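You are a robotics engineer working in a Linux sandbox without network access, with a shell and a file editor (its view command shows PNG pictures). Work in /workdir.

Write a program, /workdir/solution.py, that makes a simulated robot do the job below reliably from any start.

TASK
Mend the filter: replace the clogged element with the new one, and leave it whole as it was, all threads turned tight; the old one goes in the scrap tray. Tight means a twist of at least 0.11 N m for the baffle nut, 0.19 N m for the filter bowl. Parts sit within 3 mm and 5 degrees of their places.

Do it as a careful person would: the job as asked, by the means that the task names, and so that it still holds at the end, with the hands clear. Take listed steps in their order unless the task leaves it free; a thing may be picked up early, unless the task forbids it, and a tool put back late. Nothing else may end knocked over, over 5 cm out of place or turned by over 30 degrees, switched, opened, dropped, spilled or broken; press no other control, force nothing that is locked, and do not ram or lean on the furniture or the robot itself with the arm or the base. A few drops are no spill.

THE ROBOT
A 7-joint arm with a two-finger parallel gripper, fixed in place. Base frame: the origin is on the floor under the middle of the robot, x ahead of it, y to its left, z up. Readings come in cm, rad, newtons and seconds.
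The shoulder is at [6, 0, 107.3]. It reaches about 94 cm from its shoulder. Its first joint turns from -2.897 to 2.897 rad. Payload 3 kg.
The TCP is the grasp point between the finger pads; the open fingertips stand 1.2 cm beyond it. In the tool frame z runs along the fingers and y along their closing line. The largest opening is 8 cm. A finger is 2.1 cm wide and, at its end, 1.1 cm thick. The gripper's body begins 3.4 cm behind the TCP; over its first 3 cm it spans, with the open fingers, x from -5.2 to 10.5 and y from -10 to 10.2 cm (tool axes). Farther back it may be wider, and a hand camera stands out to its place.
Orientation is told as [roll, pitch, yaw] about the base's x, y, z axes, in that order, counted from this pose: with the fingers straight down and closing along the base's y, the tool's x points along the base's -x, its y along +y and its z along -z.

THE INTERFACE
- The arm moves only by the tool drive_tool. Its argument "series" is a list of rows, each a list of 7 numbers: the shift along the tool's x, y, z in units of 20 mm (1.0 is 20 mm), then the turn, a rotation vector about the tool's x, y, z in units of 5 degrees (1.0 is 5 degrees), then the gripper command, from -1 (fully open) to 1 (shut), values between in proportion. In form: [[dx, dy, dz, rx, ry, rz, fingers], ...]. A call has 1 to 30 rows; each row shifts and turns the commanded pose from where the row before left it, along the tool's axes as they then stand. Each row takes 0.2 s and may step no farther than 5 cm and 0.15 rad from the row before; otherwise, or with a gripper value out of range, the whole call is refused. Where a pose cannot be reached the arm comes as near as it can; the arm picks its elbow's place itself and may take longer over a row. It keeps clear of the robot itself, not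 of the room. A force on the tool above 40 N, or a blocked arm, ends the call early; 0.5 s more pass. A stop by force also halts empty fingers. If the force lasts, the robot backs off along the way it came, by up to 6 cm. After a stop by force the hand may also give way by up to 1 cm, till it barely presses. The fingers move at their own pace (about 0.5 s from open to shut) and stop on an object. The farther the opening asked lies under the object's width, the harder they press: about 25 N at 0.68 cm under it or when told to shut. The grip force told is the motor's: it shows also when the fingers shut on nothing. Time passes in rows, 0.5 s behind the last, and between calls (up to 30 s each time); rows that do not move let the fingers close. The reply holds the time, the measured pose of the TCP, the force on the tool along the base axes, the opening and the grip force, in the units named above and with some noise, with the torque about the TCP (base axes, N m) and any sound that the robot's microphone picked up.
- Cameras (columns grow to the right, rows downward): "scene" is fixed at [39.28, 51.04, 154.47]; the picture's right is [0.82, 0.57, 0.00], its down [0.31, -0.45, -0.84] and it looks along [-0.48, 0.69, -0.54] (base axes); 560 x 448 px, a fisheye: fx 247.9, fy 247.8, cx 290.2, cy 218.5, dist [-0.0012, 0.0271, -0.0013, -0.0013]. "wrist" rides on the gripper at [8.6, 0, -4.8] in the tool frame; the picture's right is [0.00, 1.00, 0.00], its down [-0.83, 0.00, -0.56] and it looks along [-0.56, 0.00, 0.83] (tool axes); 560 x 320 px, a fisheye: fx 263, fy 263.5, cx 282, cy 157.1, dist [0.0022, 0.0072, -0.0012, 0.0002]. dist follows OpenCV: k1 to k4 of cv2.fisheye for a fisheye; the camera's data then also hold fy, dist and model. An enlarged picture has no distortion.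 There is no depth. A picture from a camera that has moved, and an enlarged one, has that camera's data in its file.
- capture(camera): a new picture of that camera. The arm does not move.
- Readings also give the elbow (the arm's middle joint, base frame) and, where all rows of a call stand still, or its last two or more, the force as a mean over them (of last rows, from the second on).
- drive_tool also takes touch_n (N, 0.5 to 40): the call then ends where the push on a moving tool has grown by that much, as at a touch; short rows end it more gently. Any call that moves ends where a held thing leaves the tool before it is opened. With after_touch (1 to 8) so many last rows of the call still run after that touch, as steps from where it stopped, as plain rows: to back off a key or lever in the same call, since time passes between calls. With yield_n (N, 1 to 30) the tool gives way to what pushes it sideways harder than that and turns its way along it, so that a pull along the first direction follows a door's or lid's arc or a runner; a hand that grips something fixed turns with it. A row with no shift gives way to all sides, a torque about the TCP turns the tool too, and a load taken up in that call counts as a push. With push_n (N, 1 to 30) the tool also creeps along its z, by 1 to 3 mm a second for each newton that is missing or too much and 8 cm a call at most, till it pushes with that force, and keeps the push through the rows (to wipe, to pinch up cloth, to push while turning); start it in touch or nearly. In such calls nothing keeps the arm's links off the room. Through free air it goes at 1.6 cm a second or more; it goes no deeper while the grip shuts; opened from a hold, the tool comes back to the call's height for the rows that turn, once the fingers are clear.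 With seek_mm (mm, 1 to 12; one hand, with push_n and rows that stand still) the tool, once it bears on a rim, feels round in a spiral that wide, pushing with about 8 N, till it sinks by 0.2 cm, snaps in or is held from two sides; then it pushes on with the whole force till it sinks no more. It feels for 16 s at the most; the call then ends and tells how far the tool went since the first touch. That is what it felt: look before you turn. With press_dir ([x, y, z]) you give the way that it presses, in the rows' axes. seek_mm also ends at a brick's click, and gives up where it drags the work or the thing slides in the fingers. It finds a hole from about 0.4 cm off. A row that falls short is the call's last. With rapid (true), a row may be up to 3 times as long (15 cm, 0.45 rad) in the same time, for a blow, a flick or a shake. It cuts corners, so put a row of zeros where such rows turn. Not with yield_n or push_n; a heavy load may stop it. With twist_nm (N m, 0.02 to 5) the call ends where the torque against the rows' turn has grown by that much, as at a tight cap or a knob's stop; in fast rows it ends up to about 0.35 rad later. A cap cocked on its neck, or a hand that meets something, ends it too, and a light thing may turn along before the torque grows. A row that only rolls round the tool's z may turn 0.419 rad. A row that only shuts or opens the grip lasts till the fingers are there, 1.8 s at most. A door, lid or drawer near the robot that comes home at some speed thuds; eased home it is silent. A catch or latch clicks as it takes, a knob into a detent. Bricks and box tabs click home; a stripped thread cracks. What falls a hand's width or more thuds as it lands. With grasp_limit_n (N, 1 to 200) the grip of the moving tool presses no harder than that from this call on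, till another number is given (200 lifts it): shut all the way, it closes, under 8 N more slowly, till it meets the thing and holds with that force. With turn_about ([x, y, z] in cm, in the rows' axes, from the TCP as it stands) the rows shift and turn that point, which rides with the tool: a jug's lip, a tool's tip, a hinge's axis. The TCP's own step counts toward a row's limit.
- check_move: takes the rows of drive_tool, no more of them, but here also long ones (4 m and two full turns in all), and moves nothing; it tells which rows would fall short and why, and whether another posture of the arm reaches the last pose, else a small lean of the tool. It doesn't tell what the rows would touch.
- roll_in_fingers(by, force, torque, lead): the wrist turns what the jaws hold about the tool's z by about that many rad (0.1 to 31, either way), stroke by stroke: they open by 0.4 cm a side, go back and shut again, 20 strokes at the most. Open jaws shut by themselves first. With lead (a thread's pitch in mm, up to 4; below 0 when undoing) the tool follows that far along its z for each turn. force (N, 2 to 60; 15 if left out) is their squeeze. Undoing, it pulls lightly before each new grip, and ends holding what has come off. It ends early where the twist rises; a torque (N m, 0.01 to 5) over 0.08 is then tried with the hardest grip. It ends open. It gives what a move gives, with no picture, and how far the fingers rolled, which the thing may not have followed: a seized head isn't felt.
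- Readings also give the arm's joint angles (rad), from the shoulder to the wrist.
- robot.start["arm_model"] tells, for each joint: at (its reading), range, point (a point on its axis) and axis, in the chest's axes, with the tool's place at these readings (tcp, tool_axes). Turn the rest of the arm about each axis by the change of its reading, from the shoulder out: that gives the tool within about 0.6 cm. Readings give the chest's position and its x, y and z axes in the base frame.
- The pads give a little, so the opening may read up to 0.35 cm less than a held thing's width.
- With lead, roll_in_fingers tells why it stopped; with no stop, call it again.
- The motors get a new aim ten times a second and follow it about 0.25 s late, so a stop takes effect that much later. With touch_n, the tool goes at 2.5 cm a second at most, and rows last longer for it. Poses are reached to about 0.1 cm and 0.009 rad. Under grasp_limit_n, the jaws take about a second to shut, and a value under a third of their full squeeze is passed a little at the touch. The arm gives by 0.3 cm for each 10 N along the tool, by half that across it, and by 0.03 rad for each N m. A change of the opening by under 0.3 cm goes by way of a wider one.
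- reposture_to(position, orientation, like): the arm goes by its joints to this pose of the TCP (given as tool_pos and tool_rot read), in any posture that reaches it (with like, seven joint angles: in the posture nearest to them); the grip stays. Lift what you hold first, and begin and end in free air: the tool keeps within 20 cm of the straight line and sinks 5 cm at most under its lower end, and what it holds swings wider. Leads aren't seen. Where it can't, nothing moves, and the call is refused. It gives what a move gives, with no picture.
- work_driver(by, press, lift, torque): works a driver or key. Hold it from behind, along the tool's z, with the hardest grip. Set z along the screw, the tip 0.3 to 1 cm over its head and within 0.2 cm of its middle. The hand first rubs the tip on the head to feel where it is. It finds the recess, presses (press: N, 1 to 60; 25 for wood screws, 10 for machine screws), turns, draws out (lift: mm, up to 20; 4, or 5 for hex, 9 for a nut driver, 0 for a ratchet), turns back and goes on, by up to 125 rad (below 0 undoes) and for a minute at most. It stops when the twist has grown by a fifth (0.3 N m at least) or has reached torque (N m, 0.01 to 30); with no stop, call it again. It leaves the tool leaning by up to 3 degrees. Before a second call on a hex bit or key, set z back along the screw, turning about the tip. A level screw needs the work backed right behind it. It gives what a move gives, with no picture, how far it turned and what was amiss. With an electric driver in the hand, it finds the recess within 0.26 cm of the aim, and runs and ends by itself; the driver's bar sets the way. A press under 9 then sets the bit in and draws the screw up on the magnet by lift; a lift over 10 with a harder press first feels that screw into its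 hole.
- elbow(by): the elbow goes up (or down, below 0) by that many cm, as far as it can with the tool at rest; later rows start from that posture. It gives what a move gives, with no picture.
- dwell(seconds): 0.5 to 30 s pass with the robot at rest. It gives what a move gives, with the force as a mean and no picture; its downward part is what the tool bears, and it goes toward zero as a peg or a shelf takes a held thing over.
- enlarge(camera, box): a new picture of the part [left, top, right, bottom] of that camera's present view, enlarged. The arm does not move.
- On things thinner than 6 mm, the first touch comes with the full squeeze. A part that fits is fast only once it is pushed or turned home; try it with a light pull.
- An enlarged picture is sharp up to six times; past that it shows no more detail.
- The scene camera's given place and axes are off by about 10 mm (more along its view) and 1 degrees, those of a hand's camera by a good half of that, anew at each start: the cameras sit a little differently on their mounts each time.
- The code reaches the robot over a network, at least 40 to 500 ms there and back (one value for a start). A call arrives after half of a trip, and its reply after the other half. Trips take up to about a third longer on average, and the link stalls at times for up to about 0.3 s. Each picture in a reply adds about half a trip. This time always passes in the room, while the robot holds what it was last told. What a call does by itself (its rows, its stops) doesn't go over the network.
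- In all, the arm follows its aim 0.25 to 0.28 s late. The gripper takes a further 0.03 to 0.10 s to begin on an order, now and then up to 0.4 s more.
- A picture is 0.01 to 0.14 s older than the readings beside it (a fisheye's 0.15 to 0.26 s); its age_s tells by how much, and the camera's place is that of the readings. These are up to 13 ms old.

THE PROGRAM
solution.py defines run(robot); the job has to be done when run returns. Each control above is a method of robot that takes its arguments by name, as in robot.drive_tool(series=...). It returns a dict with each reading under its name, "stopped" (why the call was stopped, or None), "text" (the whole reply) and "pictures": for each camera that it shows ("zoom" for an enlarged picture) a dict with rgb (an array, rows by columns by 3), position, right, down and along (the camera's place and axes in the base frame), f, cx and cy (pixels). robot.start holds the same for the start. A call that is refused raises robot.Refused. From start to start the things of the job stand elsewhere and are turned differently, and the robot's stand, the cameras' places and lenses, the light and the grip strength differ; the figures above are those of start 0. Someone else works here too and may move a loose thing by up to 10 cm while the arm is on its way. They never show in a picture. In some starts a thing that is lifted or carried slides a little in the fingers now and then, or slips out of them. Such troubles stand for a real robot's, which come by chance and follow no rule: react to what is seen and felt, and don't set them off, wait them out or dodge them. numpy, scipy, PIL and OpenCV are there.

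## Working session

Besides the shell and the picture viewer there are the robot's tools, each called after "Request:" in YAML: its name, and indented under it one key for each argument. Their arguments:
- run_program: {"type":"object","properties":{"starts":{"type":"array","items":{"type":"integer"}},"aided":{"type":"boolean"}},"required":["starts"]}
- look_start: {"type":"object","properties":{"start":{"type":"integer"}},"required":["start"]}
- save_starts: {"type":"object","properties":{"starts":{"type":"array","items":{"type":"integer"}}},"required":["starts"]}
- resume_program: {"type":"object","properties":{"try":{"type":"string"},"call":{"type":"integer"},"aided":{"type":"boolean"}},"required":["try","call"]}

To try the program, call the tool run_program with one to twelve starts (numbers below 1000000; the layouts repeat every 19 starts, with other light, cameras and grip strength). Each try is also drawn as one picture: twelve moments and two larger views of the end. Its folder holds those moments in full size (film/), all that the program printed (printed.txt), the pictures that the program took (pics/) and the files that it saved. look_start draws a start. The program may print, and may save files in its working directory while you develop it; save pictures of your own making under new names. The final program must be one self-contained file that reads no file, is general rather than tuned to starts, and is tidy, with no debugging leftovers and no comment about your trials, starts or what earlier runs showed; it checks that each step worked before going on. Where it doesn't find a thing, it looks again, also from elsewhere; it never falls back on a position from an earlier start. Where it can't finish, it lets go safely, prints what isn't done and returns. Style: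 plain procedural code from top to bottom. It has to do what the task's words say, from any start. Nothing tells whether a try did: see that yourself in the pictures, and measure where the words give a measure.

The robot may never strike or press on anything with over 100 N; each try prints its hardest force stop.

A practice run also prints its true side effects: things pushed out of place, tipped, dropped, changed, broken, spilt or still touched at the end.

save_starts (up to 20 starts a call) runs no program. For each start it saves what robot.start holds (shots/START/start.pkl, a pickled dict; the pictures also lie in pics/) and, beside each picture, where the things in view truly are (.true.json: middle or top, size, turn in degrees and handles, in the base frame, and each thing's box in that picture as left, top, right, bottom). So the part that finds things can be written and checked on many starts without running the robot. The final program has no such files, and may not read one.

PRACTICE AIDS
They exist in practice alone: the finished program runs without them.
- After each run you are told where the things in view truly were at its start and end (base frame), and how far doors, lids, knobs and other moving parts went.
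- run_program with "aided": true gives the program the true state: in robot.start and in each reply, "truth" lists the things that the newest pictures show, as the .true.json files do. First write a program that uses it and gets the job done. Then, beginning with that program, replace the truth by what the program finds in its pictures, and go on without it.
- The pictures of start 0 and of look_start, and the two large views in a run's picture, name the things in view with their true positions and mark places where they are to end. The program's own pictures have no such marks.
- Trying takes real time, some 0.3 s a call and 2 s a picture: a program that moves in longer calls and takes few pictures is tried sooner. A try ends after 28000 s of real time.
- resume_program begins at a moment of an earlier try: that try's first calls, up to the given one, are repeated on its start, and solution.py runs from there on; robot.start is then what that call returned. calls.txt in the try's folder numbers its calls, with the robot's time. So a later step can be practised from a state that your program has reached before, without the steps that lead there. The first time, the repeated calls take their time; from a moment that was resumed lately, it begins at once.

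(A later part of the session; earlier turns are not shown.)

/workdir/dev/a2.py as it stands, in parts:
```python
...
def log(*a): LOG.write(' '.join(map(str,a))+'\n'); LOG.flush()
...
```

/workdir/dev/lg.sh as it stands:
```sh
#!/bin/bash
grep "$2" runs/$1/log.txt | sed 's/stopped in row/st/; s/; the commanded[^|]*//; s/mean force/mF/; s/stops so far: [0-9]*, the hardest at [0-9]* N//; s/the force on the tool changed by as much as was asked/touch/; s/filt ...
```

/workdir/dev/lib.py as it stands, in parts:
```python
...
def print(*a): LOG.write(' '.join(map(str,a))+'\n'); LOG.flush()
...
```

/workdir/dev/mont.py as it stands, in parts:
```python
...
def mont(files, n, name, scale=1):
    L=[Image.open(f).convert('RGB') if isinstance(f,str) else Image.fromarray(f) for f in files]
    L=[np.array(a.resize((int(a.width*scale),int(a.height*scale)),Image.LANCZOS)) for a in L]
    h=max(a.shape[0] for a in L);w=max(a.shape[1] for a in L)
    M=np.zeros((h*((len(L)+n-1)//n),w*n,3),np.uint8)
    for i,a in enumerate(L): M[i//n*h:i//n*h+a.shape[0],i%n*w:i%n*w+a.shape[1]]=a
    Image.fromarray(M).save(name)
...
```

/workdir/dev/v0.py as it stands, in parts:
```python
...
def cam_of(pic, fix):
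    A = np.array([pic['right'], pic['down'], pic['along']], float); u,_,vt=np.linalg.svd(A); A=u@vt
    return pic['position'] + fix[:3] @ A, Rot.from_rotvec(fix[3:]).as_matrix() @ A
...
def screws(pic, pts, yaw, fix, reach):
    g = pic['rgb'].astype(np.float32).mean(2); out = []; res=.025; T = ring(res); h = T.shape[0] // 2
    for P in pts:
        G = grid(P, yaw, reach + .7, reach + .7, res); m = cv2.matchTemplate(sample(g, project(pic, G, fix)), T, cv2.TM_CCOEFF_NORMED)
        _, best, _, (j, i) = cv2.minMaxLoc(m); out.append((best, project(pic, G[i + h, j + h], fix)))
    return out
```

View /workdir/pics/m9.png

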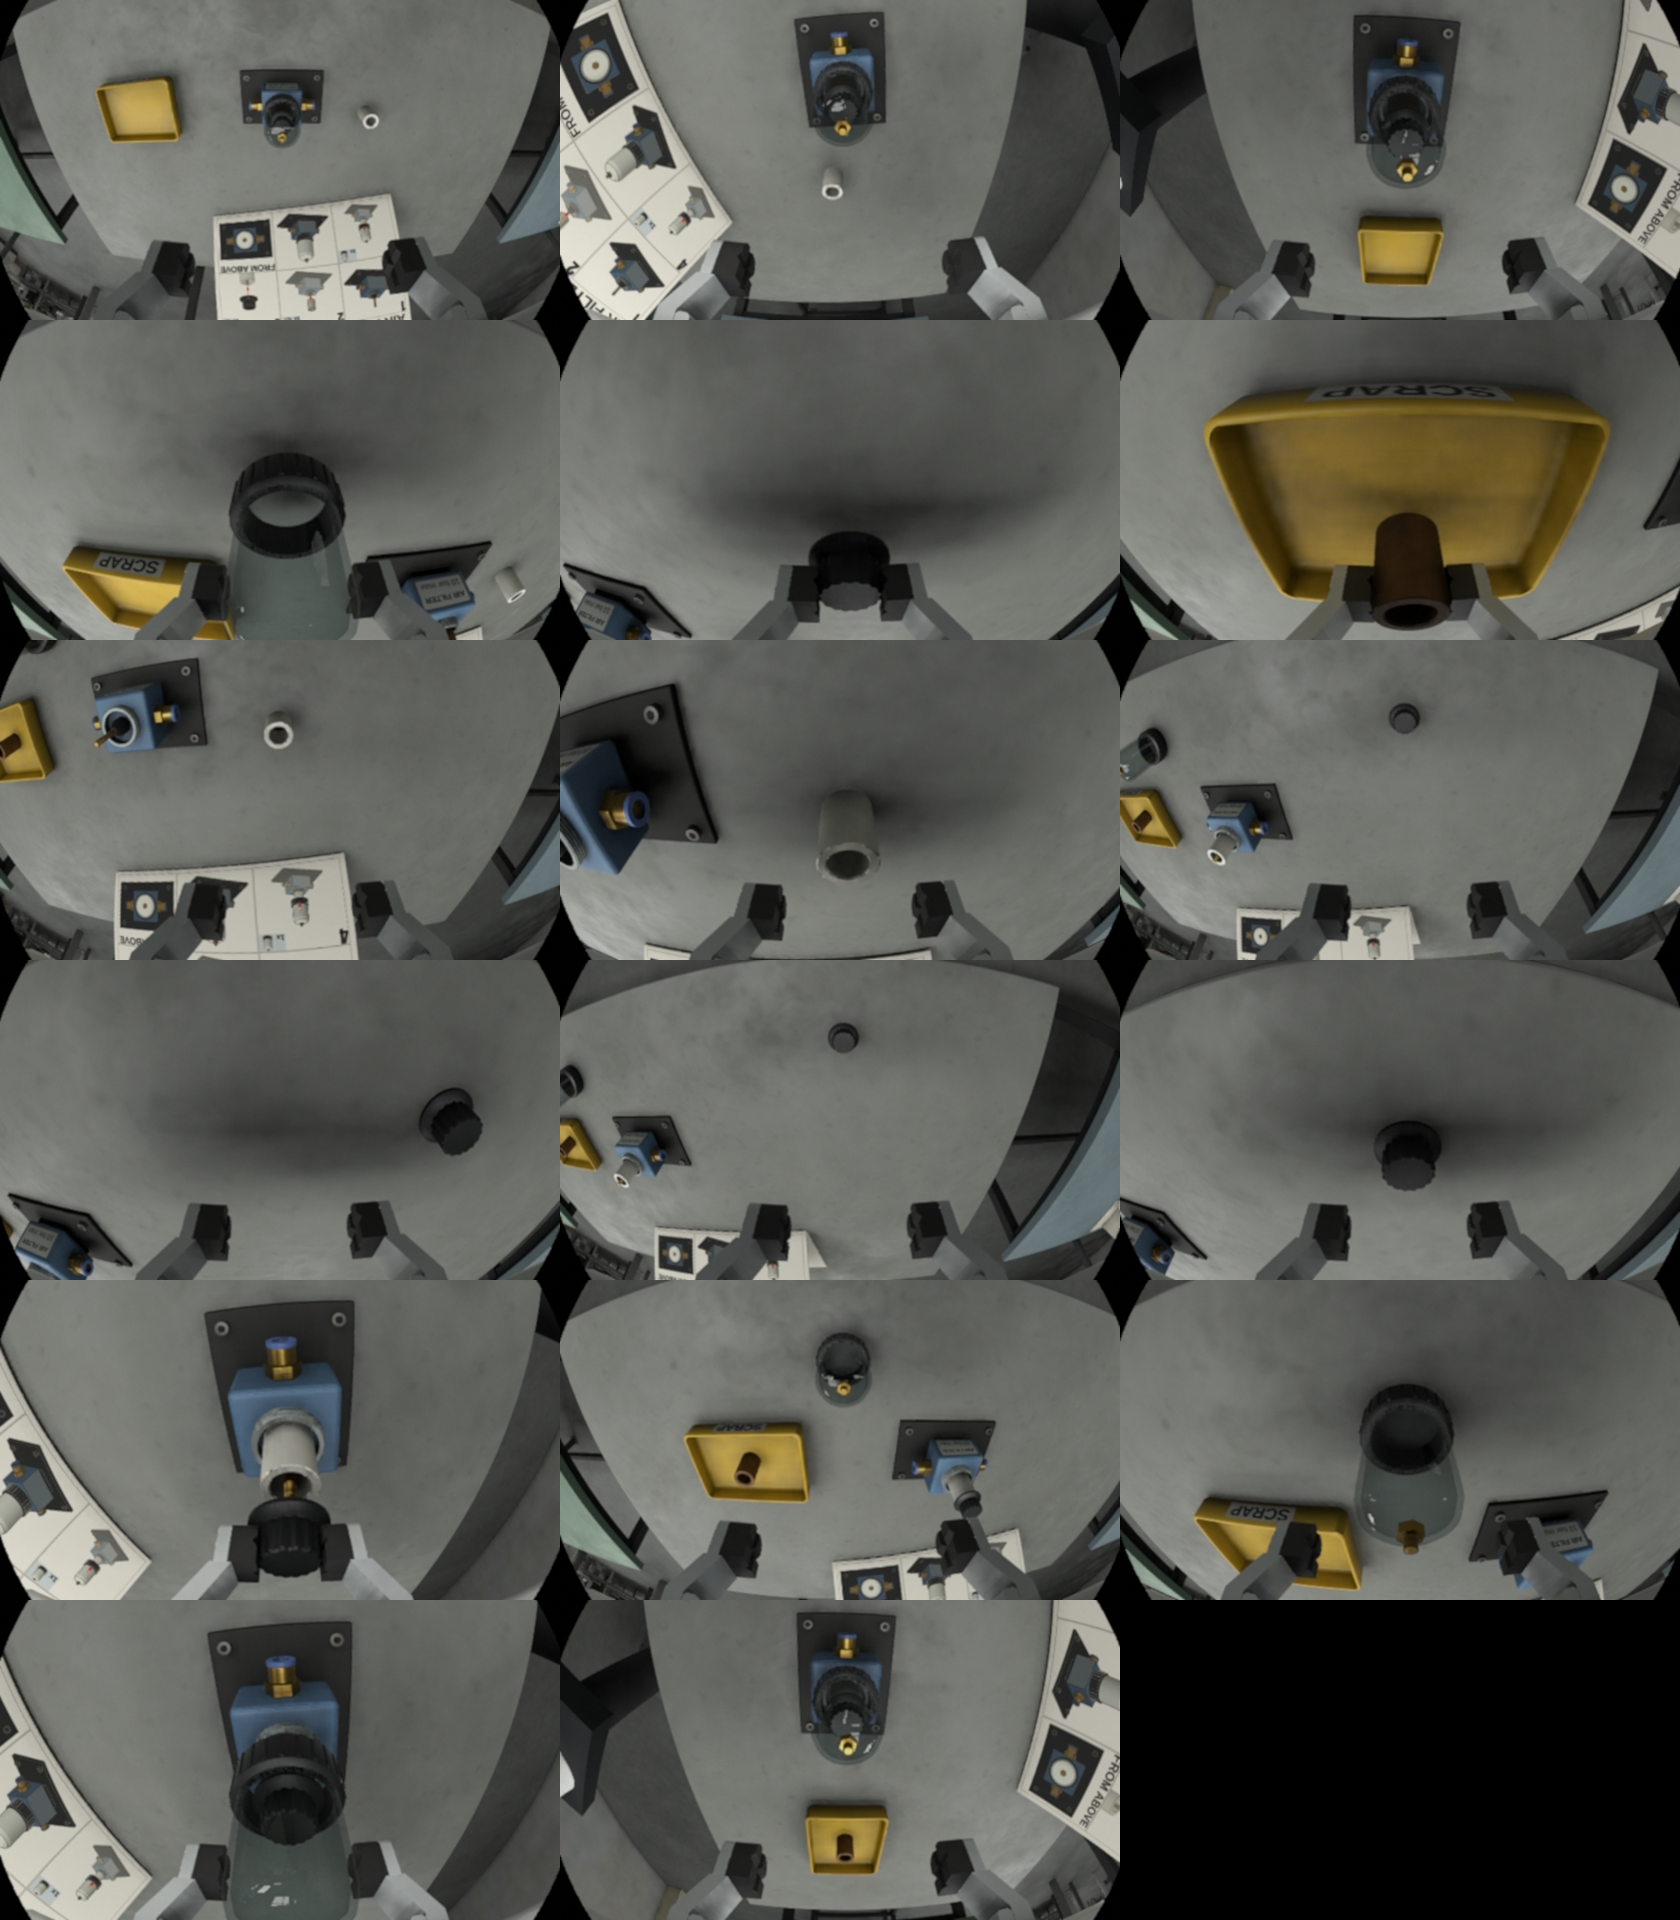

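View /workdir/pics/starts.png

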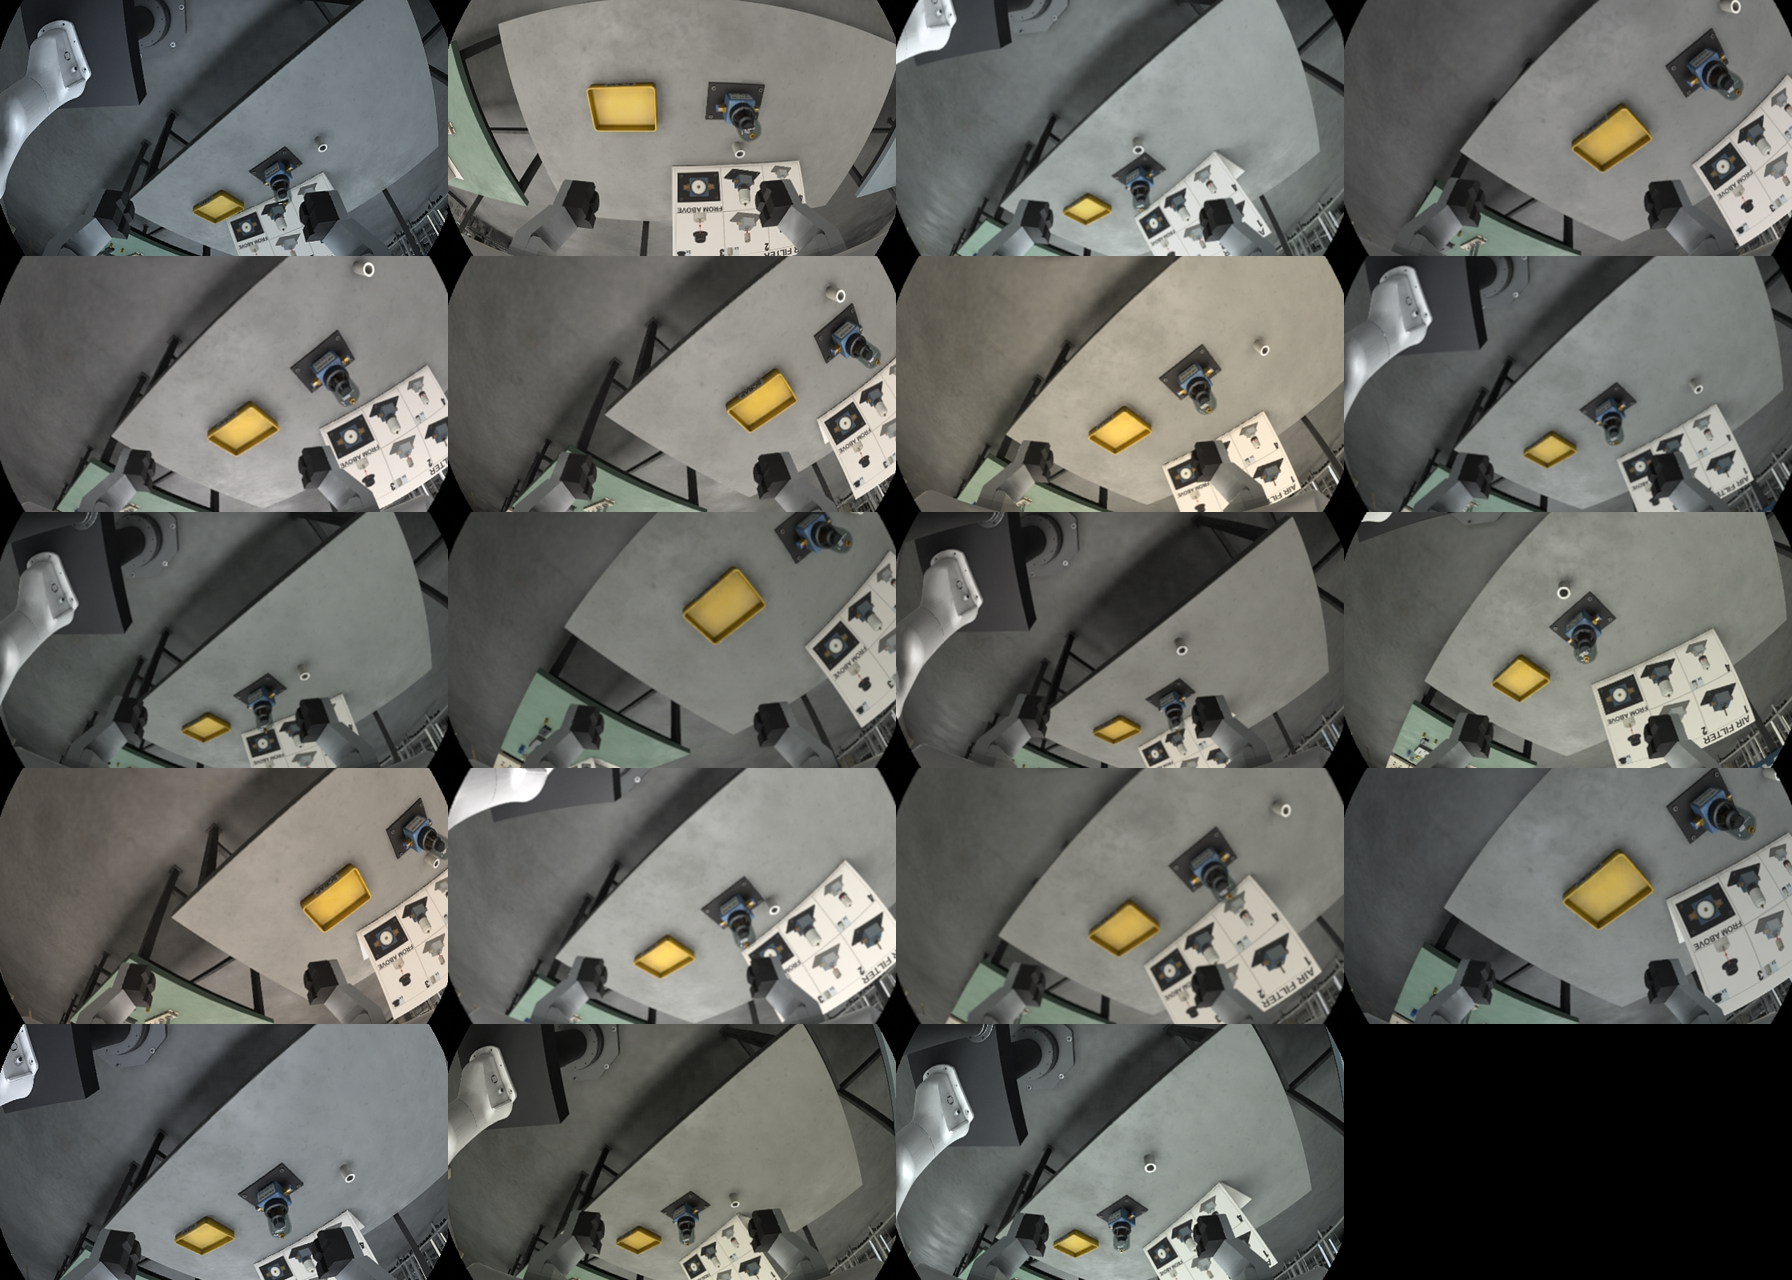

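```bash
cd /workdir; bash dev/lg.sh 012_start9 "TOUCH\|SEEK\|doup\|probe" 200 | cut -c1-260 | head -48; echo; bash dev/lg.sh 012_start9 "settle" 60 | head -24; grep -rn "check_move" dev/*.py | head -3
```

```text
TOUCH 243.4 p 41.69 55.93 85.94 r 0.002 0.0 2.283 F -3.6 -3.4 1.5 Mz -0.02 g 2.36 27.4 st 7: touch| nut off 0.03 0.01 0.84 z 85.1 yaw 37.0 tilt 0
SEEK 249.0 p 41.7 55.93 85.94 r 0.0 -0.002 2.283 F 0.0 -0.5 0.9 Mz 0.02 g 2.35 27.3 mF: [-0.78, -0.61, 5.67] the tool went since the first touch: [0.0, 0.0, 0.0] st 3: it sank and bears again, or is h
doup 252.0 p 41.76 55.81 85.88 r 0.002 0.0 -0.817 F -1.0 -3.3 3.4 Mz -0.03 g 2.35 27.1 | nut off 0.11 0.02 0.78 z 85.1 yaw -140.0 tilt 0
doup 260.1 p 41.75 55.83 85.64 r 0.004 0.002 -0.819 F 0.6 -2.2 1.0 Mz -0.03 g 2.34 27.7 | nut off 0.08 0.01 0.64 z 85.0 yaw 6.0 tilt 0
doup 267.7 p 41.76 55.81 85.62 r -0.002 -0.002 -0.815 F 0.8 -3.0 0.6 Mz 0.05 g 2.31 27.1 | nut off 0.11 0.02 0.62 z 85.0 yaw 148.0 tilt 0
doup 275.4 p 41.8 55.8 85.54 r 0.0 -0.003 -0.817 F 0.6 -4.0 -0.1 Mz -0.04 g 2.36 27.3 | nut off 0.14 -0.0 0.64 z 84.9 yaw -82.0 tilt 0
doup 283.5 p 41.74 55.84 85.51 r -0.002 -0.003 -0.815 F -0.3 -2.3 0.3 Mz 0.0 g 2.36 26.7 | nut off 0.07 0.01 0.71 z 84.8 yaw 48.0 tilt 0
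doup 291.1 p 41.73 55.85 85.57 r -0.002 -0.002 -0.817 F 1.4 -2.2 0.6 Mz -0.02 g 2.33 27.1 | nut off 0.06 0.01 0.77 z 84.8 yaw 178.0 tilt 0
doup 298.9 p 41.79 55.8 85.6 r 0.0 -0.002 -0.82 F 2.1 -3.0 0.1 Mz 0.03 g 2.37 26.7 | nut off 0.14 0.0 0.9 z 84.7 yaw -51.0 tilt 0
doup 306.6 p 41.66 55.91 85.54 r 0.002 0.002 -0.812 F 0.7 1.9 -1.5 Mz 0.0 g 2.37 27.4 | nut off -0.04 0.02 0.84 z 84.7 yaw 79.0 tilt 0
doup 315.1 p 41.67 55.89 85.53 r 0.002 0.0 -0.808 F 0.5 1.0 -2.1 Mz -0.04 g 2.29 27.3 | nut off -0.01 0.03 0.93 z 84.6 yaw -150.0 tilt 0
doup 322.3 p 41.64 55.86 85.63 r -0.002 0.002 0.122 F -0.7 -1.5 0.6 Mz -0.01 g 2.33 27.1 st 13: the torque grew by the amount asked| nut off -0.07 0.03 1.13 z 84.5 yaw 35.0 tilt 0
probe 324.0 p 41.64 55.86 85.63 r 0.0 0.002 0.044 F -0.4 -1.7 3.3 Mz 0.05 g 2.33 26.8 | nut off -0.06 0.04 1.13 z 84.5 yaw 31.0 tilt 0
probe 325.0 p 41.64 55.87 85.63 r -0.002 0.002 -0.03 F -0.5 0.7 1.7 Mz 0.22 g 2.33 26.9 | nut off -0.06 0.03 1.13 z 84.5 yaw 27.0 tilt 0
probe 326.0 p 41.65 55.88 85.62 r -0.002 0.002 -0.112 F 0.8 0.4 1.7 Mz 0.21 g 2.33 27.4 | nut off -0.05 0.03 1.12 z 84.5 yaw 25.0 tilt 0
probe 326.9 p 41.66 55.88 85.61 r -0.002 0.002 -0.194 F 0.3 -0.1 2.9 Mz 0.12 g 2.32 26.8 | nut off -0.04 0.03 1.11 z 84.5 yaw 25.0 tilt 0
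probe 327.9 p 41.72 55.88 85.61 r -0.005 0.002 -0.276 F -0.6 -2.2 3.5 Mz 0.0 g 2.31 26.6 | nut off 0.02 0.02 1.11 z 84.5 yaw 25.0 tilt 0
probe 328.8 p 41.72 55.88 85.6 r -0.003 0.004 -0.349 F 0.7 -0.1 3.3 Mz 0.2 g 2.3 26.7 | nut off 0.02 0.02 1.1 z 84.5 yaw 24.0 tilt 0
probe 329.8 p 41.71 55.89 85.6 r -0.005 0.002 -0.433 F 0.3 -2.4 2.5 Mz 0.25 g 2.3 27.1 | nut off 0.01 0.01 1.1 z 84.5 yaw 21.0 tilt 0
probe 330.8 p 41.71 55.89 85.59 r -0.005 0.003 -0.504 F -0.5 -1.4 3.9 Mz 0.25 g 2.3 26.5 | nut off 0.01 0.01 1.09 z 84.5 yaw 18.0 tilt 0
TOUCH 363.4 p 41.78 55.81 86.25 r 0.0 0.0 2.285 F 0.2 -0.2 0.2 Mz 0.0 g 4.91 26.9 st 9: touch| bowl off -0.12 0.0 1.45 z 84.8 yaw -28.0 tilt 0
SEEK 380.8 p 41.78 55.81 86.23 r -0.003 0.0 2.318 F 5.2 -2.2 7.8 Mz 0.0 g 4.91 27.0 mF: [0.48, 0.48, 4.64] the tool went since the first touch: [0.0, 0.0, -0.02] | bowl off -0.12 0.0 1.43 z 84.8 yaw -
doup 383.8 p 41.66 55.9 86.13 r 0.0 -0.003 -0.78 F 5.1 2.7 0.9 Mz -0.02 g 4.91 27.0 | bowl off -0.02 0.03 1.43 z 84.7 yaw 156.0 tilt 0
doup 392.5 p 41.96 55.64 86.03 r 0.002 -0.004 -0.791 F 9.6 -5.7 0.6 Mz -0.05 g 4.87 26.7 | bowl off 0.37 -0.0 1.43 z 84.6 yaw -74.0 tilt 0
doup 401.9 p 41.91 55.65 85.81 r 0.0 -0.007 -0.783 F 7.4 -4.4 0.4 Mz 0.02 g 4.84 27.3 | bowl off 0.33 0.03 1.31 z 84.5 yaw 56.0 tilt 0
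doup 411.4 p 41.88 55.69 85.71 r 0.002 -0.005 -0.787 F 8.7 -7.5 1.9 Mz -0.05 g 4.88 27.1 | bowl off 0.28 0.02 1.41 z 84.3 yaw -173.0 tilt 0
doup 420.8 p 41.91 55.79 85.57 r 0.002 -0.003 -0.281 F 0.5 0.5 0.0 Mz -0.04 g 4.86 26.2 st 14: the torque grew by the amount asked| bowl off 0.24 0.04 1.37 z 84.2 yaw -14.0 tilt 0
probe 421.9 p 41.91 55.78 85.57 r 0.0 -0.003 -0.346 F 1.0 -1.4 0.2 Mz 0.24 g 4.86 26.9 | bowl off 0.24 0.04 1.37 z 84.2 yaw -17.0 tilt 0
probe 422.8 p 41.9 55.77 85.56 r 0.0 -0.003 -0.428 F 0.3 0.0 0.9 Mz 0.21 g 4.86 26.8 | bowl off 0.24 0.04 1.36 z 84.2 yaw -22.0 tilt 0
probe 423.8 p 41.9 55.75 85.56 r 0.0 -0.003 -0.504 F 0.9 -0.4 -0.3 Mz 0.36 g 4.86 26.7 | bowl off 0.25 0.03 1.36 z 84.2 yaw -27.0 tilt 0
probe 424.8 p 41.89 55.74 85.56 r 0.0 -0.003 -0.579 F 1.1 -0.1 0.6 Mz 0.61 g 4.89 27.4 | bowl off 0.25 0.03 1.36 z 84.2 yaw -29.0 tilt 0
probe 425.7 p 41.86 55.74 85.56 r -0.002 -0.003 -0.669 F 1.3 -1.9 -0.2 Mz 0.3 g 4.87 25.9 | bowl off 0.23 0.03 1.36 z 84.2 yaw -29.0 tilt 0
probe 426.7 p 41.77 55.8 85.51 r 0.0 -0.004 -0.728 F -0.3 0.0 -0.4 Mz 0.81 g 4.82 25.3 | bowl off 0.12 0.03 1.31 z 84.2 yaw -29.0 tilt 0

settle 188.1 p 32.71 68.49 80.66 r 0.0 0.0 0.787 F 0.2 0.0 -
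settle 189.0 p 32.68 68.5 80.66 r 0.0 0.0 0.787 F -0.7 -0.1 
settle 190.0 p 32.68 68.5 80.66 r 0.0 0.0 0.787 F -0.1 -0.1 
settle 191.0 p 32.71 68.42 80.77 r 0.002 0.0 0.787 F 0.4 -0.
settle 191.9 p 32.8 68.46 80.72 r 0.0 0.0 0.787 F 0.3 -0.2 0
settle 201.2 p 41.72 55.86 86.03 r 0.0 0.0 0.787 F -0.1 0.3 
settle 202.2 p 41.75 55.95 86.02 r 0.0 0.0 0.787 F 0.7 0.2 -
settle 214.9 p 15.49 63.57 79.16 r 0.0 0.0 0.784 F 0.2 0.2 0
settle 215.8 p 15.53 63.73 79.17 r 0.0 -0.002 0.784 F -0.4 0
settle 223.5 p 8.1 68.36 79.19 r 0.0 -0.002 0.783 F 0.5 -0.5
settle 224.5 p 8.18 68.43 79.06 r 0.0 -0.002 0.783 F 0.3 -0.
settle 225.5 p 8.24 68.32 79.22 r 0.0 -0.002 0.783 F -0.6 0.
settle 236.9 p 41.77 55.91 87.26 r 0.0 0.001 2.292 F 0.1 0.2
settle 237.9 p 41.71 56.01 87.36 r 0.0 0.001 2.292 F 0.4 0.7
settle 238.9 p 41.79 55.93 87.37 r 0.0 0.002 2.283 F -0.1 0.
settle 239.8 p 41.72 56.04 87.36 r 0.0 0.002 2.283 F 0.3 -1.
settle 240.8 p 41.75 56.0 87.24 r 0.0 0.002 2.283 F 1.0 -0.5
settle 342.3 p 42.62 36.73 83.65 r 0.002 -0.004 0.782 F -0.1
settle 343.3 p 42.56 36.69 83.64 r 0.002 -0.004 0.782 F 0.6 
settle 344.3 p 42.51 36.55 83.56 r 0.002 -0.004 0.782 F -0.8
settle 345.2 p 42.47 36.65 83.69 r 0.002 -0.004 0.782 F 0.1 
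settle 356.7 p 41.67 56.01 87.88 r 0.004 0.004 2.286 F 0.0 0
settle 357.6 p 41.66 56.01 87.87 r 0.004 0.004 2.286 F -0.4 
settle 358.6 p 41.74 55.88 87.82 r 0.002 -0.007 2.286 F 0.1 
```

```bash
cd /workdir; python3 - <<'E'
import pickle,numpy as np
np.set_printoptions(precision=2,suppress=True,linewidth=200)
r=pickle.load(open('shots/0/start.pkl','rb'))
print(r.keys()); print(r['arm_model']); print({k:v for k,v in r['pictures']['wrist'].items() if k!='rgb'})
for s in range(19):
    r=pickle.load(open(f'shots/{s}/start.pkl','rb')); print(s,r['tool_pos'],r['chest position'],np.round(r['chest axes'][0],2),end=' | ')
E
grep -rh -i "fall short\|would" runs/*/printed.txt | head -5
```

```text
dict_keys(['stopped', 'text', 'clock', 'tool_pos', 'tool_rot', 'wrist_force', 'moment', 'finger_gap', 'finger_force', 'joint angles', 'elbow', 'chest position', 'chest axes', 'pictures', 'arm_model'])
{'at': [1.00932, -0.47456, 0.59394, 2.25741, 0.2693, 1.29661, 1.47498], 'range': [[-2.86234, 2.86234], [-1.72788, 1.72788], [-2.86234, 2.86234], [0.10472, 3.03687], [-2.86234, 2.86234], [-0.57596, 3.12414], [-3.64774, 2.07694]], 'point': [[6.0, 0.0, 0.0], [6.0, 0.0, 0.0], [-1.69, -12.22, 28.11], [-2.36, -4.62, 31.23], [-0.82, 34.53, 28.49], [-0.82, 34.53, 28.49], [0.01, 43.29, 17.78]], 'axis': [[0.0, 0.0, 1.0], [-0.8465, 0.5325, 0.0], [-0.2433, -0.3868, 0.8895], [-0.9665, 0.02, -0.2557], [0.0915, 0.9583, -0.2709], [-0.9955, 0.0952, 0.0004], [-0.0004, -0.0001, -1.0]], 'slides': [False, False, False, False, False, False, False], 'tcp': [0.01, 43.29, 7.78], 'tool_axes': [[-1.0, -0.0005, 0.0004], [-0.0005, 1.0, -0.0001], [-0.0004, -0.0001, -1.0]]}
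{'position': array([ -8.53,  43.28, 119.9 ]), 'right': array([-0.,  1., -0.]), 'down': array([0.83, 0.  , 0.56]), 'along': array([ 0.56, -0.  , -0.83]), 'f': 263.0, 'cx': 282.0, 'cy': 157.1, 'fy': 263.5, 'dist': array([ 0.  ,  0.01, -0.  ,  0.  ]), 'model': 'fisheye', 'age_s': 0.168}
0 [-0.02, 43.28, 115.07] [0.01, 0.0, 107.29] [1. 0. 0.] | 1 [54.29, -5.01, 113.7] [0.01, 0.01, 107.28] [1. 0. 0.] | 2 [17.01, 50.35, 114.54] [0.01, 0.0, 107.3] [1. 0. 0.] | 3 [42.33, 23.72, 109.18] [0.01, 0.01, 107.29] [1. 0. 0.] | 4 [36.29, 32.4, 108.37] [-0.0, -0.01, 107.29] [1. 0. 0.] | 5 [41.5, 25.16, 109.35] [0.03, -0.0, 107.3] [1. 0. 0.] | 6 [34.21, 34.41, 112.43] [0.02, 0.01, 107.3] [1. 0. 0.] | 7 [3.36, 44.7, 115.66] [-0.01, 0.0, 107.3] [1. 0. 0.] | 8 [-3.5, 48.39, 112.18] [-0.0, -0.01, 107.31] [1. 0. 0.] | 9 [49.49, 26.09, 112.99] [-0.0, -0.02, 107.31] [1. 0. 0.] | 10 [-3.16, 46.67, 113.17] [0.01, 0.01, 107.32] [1. 0. 0.] | 11 [27.47, 48.75, 115.25] [0.01, -0.01, 107.32] [1. 0. 0.] | 12 [49.98, 3.53, 108.33] [0.01, -0.01, 107.28] [1. 0. 0.] | 13 [19.27, 33.71, 110.54] [-0.0, 0.0, 107.3] [1. 0. 0.] | 14 [35.13, 33.48, 110.79] [0.01, -0.0, 107.29] [1. 0. 0.] | 15 [38.51, 29.51, 106.58] [0.01, -0.0, 107.31] [1. 0. 0.] | 16 [12.54, 51.29, 107.89] [0.01, 0.0, 107.31] [1. 0. 0.] | 17 [2.45, 51.99, 114.74] [-0.02, 0.0, 107.29] [1. 0. 0.] | 18 [-2.97, 48.95, 112.03] [0.02, 0.01, 107.3] [1. 0. 0.] | 
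```

```bash
cd /workdir; cat > solution.py <<'E'
import numpy as np
from scipy.spatial.transform import Rotation as Rot
R0 = np.diag([-1.0, 1.0, -1.0])
def down(yaw, pitch=0): return Rot.from_euler('z', yaw).as_matrix() @ Rot.from_euler('y', pitch).as_matrix() @ R0
def run(robot):
    r = robot.start; p0 = np.array(r['tool_pos']); Ra = Rot.from_euler('xyz', r['tool_rot']).as_matrix() @ R0
    def chk(p, yaw, pitch):
        rows = []; q, R = p0, Ra
        for s in np.linspace(0, 1, 7)[1:]:
            q2 = p0 + s * (p - p0); R2 = down(s * yaw, s * pitch)
            rows.append([*map(float, R.T @ (q2 - q) / 2), *map(float, np.degrees(Rot.from_matrix(R.T @ R2).as_rotvec()) / 5), -1]); q, R = q2, R2
        return robot.check_move(series=rows)
    print(chk(np.array([50, 0, 80.]), 0, 0)); print(chk(np.array([90, 0, 80.]), 0, 0)); print(chk(np.array([50, 0, 80.]), -2.6, 0))
    for d in (50, 65, 78):
        print(d)
        for pitch in (-.7, -.4, .5, .9, 1.2):
            print(pitch, ''.join('.' if 'short' in chk(np.array([d, 0, 79.]), y, pitch)['text'] and 'no row' not in chk(np.array([d, 0, 79.]), y, pitch)['text'].lower() else 'o' for y in np.arange(-2, 3.7, .4)))
E
```

```text
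(no output)
```

Request:
run_program:
  starts: [1]
  aided: true

```text
start 1: the program ran to its end; ended at 92 s after 258 calls; force stops 0; side effects: none; picture: runs/013_start1/film.png
truly, at the start (base frame, cm): new element middle [82.6, 12.9, 76.0], turned -36.0 degrees; baffle nut middle [69.0, 10.0, 84.5], turned -90.0 degrees; filter bowl middle [69.0, 10.0, 84.2], turned -90.0 degrees; clogged element middle [69.0, 10.0, 81.6], turned -90.0 degrees; scrap tray top [70.0, -17.0, 74.5], turned -90.0 degrees; scrap tray middle [70.0, -17.0, 75.5], turned -90.0 degrees
truly, at the end (base frame, cm): new element middle [82.6, 12.9, 76.0], turned -36.0 degrees; baffle nut middle [69.0, 10.0, 84.5], turned -90.0 degrees; filter bowl middle [69.0, 10.0, 84.2], turned -90.0 degrees; clogged element middle [69.0, 10.0, 81.6], turned -90.0 degrees; scrap tray top [70.0, -17.0, 74.5], turned -90.0 degrees; scrap tray middle [70.0, -17.0, 75.5], turned -90.0 degrees
e': 'scrap tray', 'top': [70.0, -17.0, 74.5], 'size': [14.8, 10.8], 'yaw': -90.0}, {'name': 'scrap tray', 'centre': [70.0, -17.0, 75.5], 'size': [16.0, 12.0, 3.0], 'yaw': -90.0, 'tilt': 0, 'foot_top_z': [74.0, 77.0]}], 'pictures': {}}
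{'stopped': None, 'text': 'would fall short: row 6 (row 6: the arm is stretched; short by 4.5 cm and 0.0 rad; no clear posture reaches the last pose from here)', 'would fall short': 'row 6 (row 6: the arm is stretched; short by 4.5 cm and 0.0 rad; no clear posture reaches the last pose from here)', 'truth': [{'name': 'new element', 'centre': [82.6, 12.9, 76.0], 'size': [2.8, 2.8, 4.0], 'yaw': -36.0, 'tilt': 0, 'foot_top_z': [74.0, 78.0]}, {'name': 'baffle nut', 'centre': [69.0, 10.0, 84.5], 'size': [3.4, 3.4, 1.9], 'yaw': -90.0, 'tilt': 0, 'foot_top_z': [83.6, 85.5]}, {'name': 'filter bowl', 'centre': [69.0, 10.0, 84.2], 'size': [5.6, 5.6, 9.2], 'yaw': -90.0, 'tilt': 0, 'foot_top_z': [79.6, 88.8]}, {'name': 'clogged element', 'centre': [69.0, 10.0, 81.6], 'size': [2.8, 2.8, 4.0], 'yaw': -90.0, 'tilt': 0, 'foot_top_z': [79.6, 83.6]}, {'name': 'scrap tray', 'top': [70.0, -17.0, 74.5], 'size': [14.8, 10.8], 'yaw': -90.0}, {'name': 'scrap tray', 'centre': [70.0, -17.0, 75.5], 'size': [16.0, 12.0, 3.0], 'yaw': -90.0, 'tilt': 0, 'foot_top_z': [74.0, 77.0]}], 'pictures': {}}
{'stopped': None, 'text': 'every row is in reach', 'every row is in reach': '', 'truth': [{'name': 'new element', 'centre': [82.6, 12.9, 76.0], 'size': [2.8, 2.8, 4.0], 'yaw': -36.0, 'tilt': 0, 'foot_top_z': [74.0, 78.0]}, {'name': 'baffle nut', 'centre': [69.0, 10.0, 84.5], 'size': [3.4, 3.4, 1.9], 'yaw': -90.0, 'tilt': 0, 'foot_top_z': [83.6, 85.5]}, {'name': 'filter bowl', 'centre': [69.0, 10.0, 84.2], 'size': [5.6, 5.6, 9.2], 'yaw': -90.0, 'tilt': 0, 'foot_top_z': [79.6, 88.8]}, {'name': 'clogged element', 'centre': [69.0, 10.0, 81.6], 'size': [2.8, 2.8, 4.0], 'yaw': -90.0, 'tilt': 0, 'foot_top_z': [79.6, 83.6]}, {'name': 'scrap tray', 'top': [70.0, -17.0, 74.5], 'size': [14.8, 10.8], 'yaw': -90.0}, {'name':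 'scrap tray', 'centre': [70.0, -17.0, 75.5], 'size': [16.0, 12.0, 3.0], 'yaw': -90.0, 'tilt': 0, 'foot_top_z': [74.0, 77.0]}], 'pictures': {}}
50
-0.7 ooooooooooooooo
-0.4 ooooooooooooooo
0.5 ooooooooooooooo
0.9 ooooooooooooo.o
1.2 ooooooooooooo..
65
-0.7 ooooooooooooooo
-0.4 ooooooooooooooo
0.5 ooooooooooooooo
0.9 ooooooooooooooo
1.2 oooo...oooooo..
78
-0.7 ooooooooooo....
-0.4 ooooooooooooooo
0.5 oooo...oooooooo
0.9 oo.......oooooo
1.2 oo.......oooo.o
```

```bash
cd /workdir; cat > dev/v1.py <<'E'
import cv2, numpy as np
from scipy.spatial.transform import Rotation
UP = np.array([0.0, 0.0, 1.0])
BLACK, WHITE, BROWN = np.array([0.36, 0.36, 0.38]), np.array([1.6, 1.6, 1.55]), np.array([0.7, 0.45, 0.3])
BRASS, GLASS = np.array([1.4, 1.05, 0.5]), np.array([0.7, 0.76, 0.77])
def tube(c): return [(0.85, 0, c), (1.4, 0, c), (1.4, 4, c), (0.85, 4, c), (0.85, 0, 0.35 * c)]
OUT = {'baffle nut': [(0, 0, BLACK), (1.7, 0, BLACK), (1.7, .3, BLACK), (1.2, .3, BLACK), (1.2, 1.9, BLACK), (0, 1.9, BLACK)],
 'new element': tube(WHITE), 'clogged element': tube(BROWN),
 'filter bowl': [(2.3, 0, BLACK), (2.8, 0, BLACK), (2.8, 1.9, BLACK), (2.3, 1.9, BLACK), (2.3, 0, BLACK)],}
CAP = [(2.45, 1.9), (2.45, 7.0), (1.8, 7.8), (0.6, 8.1)]
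NIP = [(0, 8.1, BRASS), (.55, 8.1, BRASS), (.55, 8.6, BRASS), (.33, 8.6, BRASS), (.33, 9.2, BRASS), (0, 9.2, BRASS)]
def unit(v): return v / np.linalg.norm(v, axis=-1, keepdims=True)
def across(a):
    e = unit(np.cross(a, [0.6, 0.8, 0.05])); return np.array([e, np.cross(a, e)])
def project(pic, P):
    q = (P - pic['eye']) @ pic['axes'].T
    r = np.maximum(np.hypot(q[..., 0], q[..., 1]), 1e-9)
    if pic.get('model') == 'fisheye':
        t = np.arctan2(r, q[..., 2]); s = t * np.polyval([*pic['dist'][::-1], 1], t * t) / r
    else: s = 1 / np.maximum(q[..., 2], 1e-3)
    return q[..., :2] * s[..., None] * [pic['f'], pic.get('fy', pic['f'])] + [pic['cx'], pic['cy']]
def resample(pic, P, layer='log'):
    return cv2.remap(pic[layer], project(pic, P).astype(np.float32), None, cv2.INTER_LINEAR)
def lattice(c, axes, ha, hb, res):
    a, b = (np.arange(-round(h / res), round(h / res) + 1) * res for h in (ha, hb))
    return c + a[:, None, None] * axes[0] + b[None, :, None] * axes[1]
def draw(name, foot, axis, eye, mid, half, res):
    ray = unit(mid - eye); frame = across(ray); n = round(half / res)
    t = np.linspace(0, 2 * np.pi, 25); spokes = np.c_[np.cos(t), np.sin(t)] @ across(axis)
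    def pix(P):
        d = P - eye; return np.round(((d * ((mid - eye) @ ray) / (d @ ray)[..., None]) @ frame[::-1].T / res + n) * 16).astype(np.int32)
    img = np.ones((2 * n + 1, 2 * n + 1, 3), np.float32); faces = []
    if name == 'filter bowl':
        cv2.fillConvexPoly(img, cv2.convexHull(pix(np.concatenate([foot + h * axis + r * spokes for r, h in CAP]))), GLASS.tolist(), shift=4)
    for o in [OUT[name]] + [NIP] * (name == 'filter bowl'):
        for (r0, h0, _), (r1, h1, col) in zip(o, o[1:]):
            a, b = foot + h0 * axis + r0 * spokes, foot + h1 * axis + r1 * spokes
            quad = np.stack([a[:-1], a[1:], b[1:], b[:-1]], 1); nrm = unit((h1 - h0) * unit(spokes[1:] + spokes[:-1]) - (r1 - r0) * axis)
            to = quad.mean(1) - eye; front = (to * nrm).sum(1) < 0
            faces += zip(np.linalg.norm(to[front], axis=1), pix(quad[front]), col * (0.62 + 0.38 * nrm[front, 2:]))
    for _, q, col in sorted(faces, key=lambda f: -f[0]): cv2.fillConvexPoly(img, q, col.tolist(), shift=4)
    return img
E
cat > dev/data.py <<'E'
import sys; sys.path.insert(0,'dev')
import v0, pickle, numpy as np
from scipy.optimize import least_squares
def load(s):
    al=pickle.load(open(f'runs/012_start{s}/shots.pkl','rb')); sh=[x for x in al if x['tag'].startswith('cal')]
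    k=sh[0];p=k['pic'];mp=k['R'].T@(p['position']-k['p']);mA=np.array([p['right'],p['down'],p['along']])@k['R']
    for k in al:
        p=k['pic']
        if p.get('model')=='fisheye': mA2=np.array([al[0]['pic'][q] for q in('right','down','along')])@al[0]['R']; A=mA2@k['R'].T
        else: A=np.array([p['right'],p['down'],p['along']])
        p['position']=k['p']+k['R']@mp;p['right'],p['down'],p['along']=A
    c=np.array([t for t in sh[0]['truth'] if t['name']=='filter bowl'][0]['centre']); yaw=np.pi/4
    def pts(x): 
        uu=np.array([np.cos(x[3]),np.sin(x[3]),0]);vv=np.array([-uu[1],uu[0],0])
        return np.array([x[:3]+i*3.8*uu+j*5.8*vv for i in(-1,1) for j in(-1,1)])
    x=np.array([c[0],c[1],75,yaw,0,0,0,0,0,0])
    for reach in (1.3,.4):
        obs=[v0.screws(k['pic'],pts(x),yaw,x[4:],reach) for k in sh]
        def f(x): return np.concatenate([(v0.project(k['pic'],pts(x),x[4:])-np.array([o[1] for o in ob]))[[o[0]>.6 for o in ob]].ravel() for k,ob in zip(sh,obs)])
        x=least_squares(f,x,loss='soft_l1').x
    for k in al:
        p=k['pic']; p['eye'],p['axes']=v0.cam_of(p,x[4:]); p['log']=np.log(p['rgb'].astype(np.float32)+10); p['lin']=p['rgb'].astype(np.float32)
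    return al
E
python3 - <<'E'
import sys; sys.path.insert(0,'dev')
from data import load; from v1 import *; from mont import mont
al=load(9); L=[]
p=al[1]['pic']; print({k:v for k,v in p.items() if k not in('rgb','log','lin')}, al[1]['R'], al[0]['pic']['axes'])
for i,name in [(12,'new element'),(13,'new element'),(14,'baffle nut'),(17,'baffle nut'),(19,'filter bowl'),(20,'filter bowl'),(11,'clogged element'),(19,'clogged element')]:
    k=al[i];p=k['pic'];t=[t for t in k['truth'] if t['name']==name][0]; c=np.array(t['centre']); foot=c-UP*t['size'][2]/2
    half=t['size'][2]/2+1.8; res=half/110
    a=resample(p,lattice(c,across(unit(c-p['eye'])),half,half,res),'lin'); m=np.median(a,(0,1)); a=a/m
    b=draw(name,foot,UP,p['eye'],c,half,res)
    L+=[np.clip(x**.7*130,0,255).astype(np.uint8) for x in(a,b)]
mont(L,4,'pics/r.png',1.2)
E
```

```text
{'position': array([ 29.86,  44.3 , 116.73]), 'right': array([-7.088e-01,  7.054e-01, -2.000e-04]), 'down': array([0.5842, 0.5872, 0.5602]), 'along': array([ 0.3953,  0.3969, -0.8284]), 'f': 1288.1, 'cx': 285.2, 'cy': 579.9, 'age_s': 0.241, 'eye': array([ 29.98016817,  43.98040255, 116.64605438]), 'axes': array([[-0.70633191,  0.70786735,  0.0043657 ],
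       [ 0.58541893,  0.58065964,  0.56579065],
       [ 0.39796974,  0.40219176, -0.82453737]])} [[-7.04553908e-01 -7.09650471e-01  1.01903217e-05]
 [-7.09647653e-01  7.04551069e-01 -2.82840405e-03]
 [ 1.99999867e-03 -1.99999467e-03 -9.99996000e-01]] [[-0.70658878  0.70761148  0.00427524]
 [ 0.58518002  0.58091597  0.56577468]
 [ 0.3978651   0.40227183 -0.82454881]]
```

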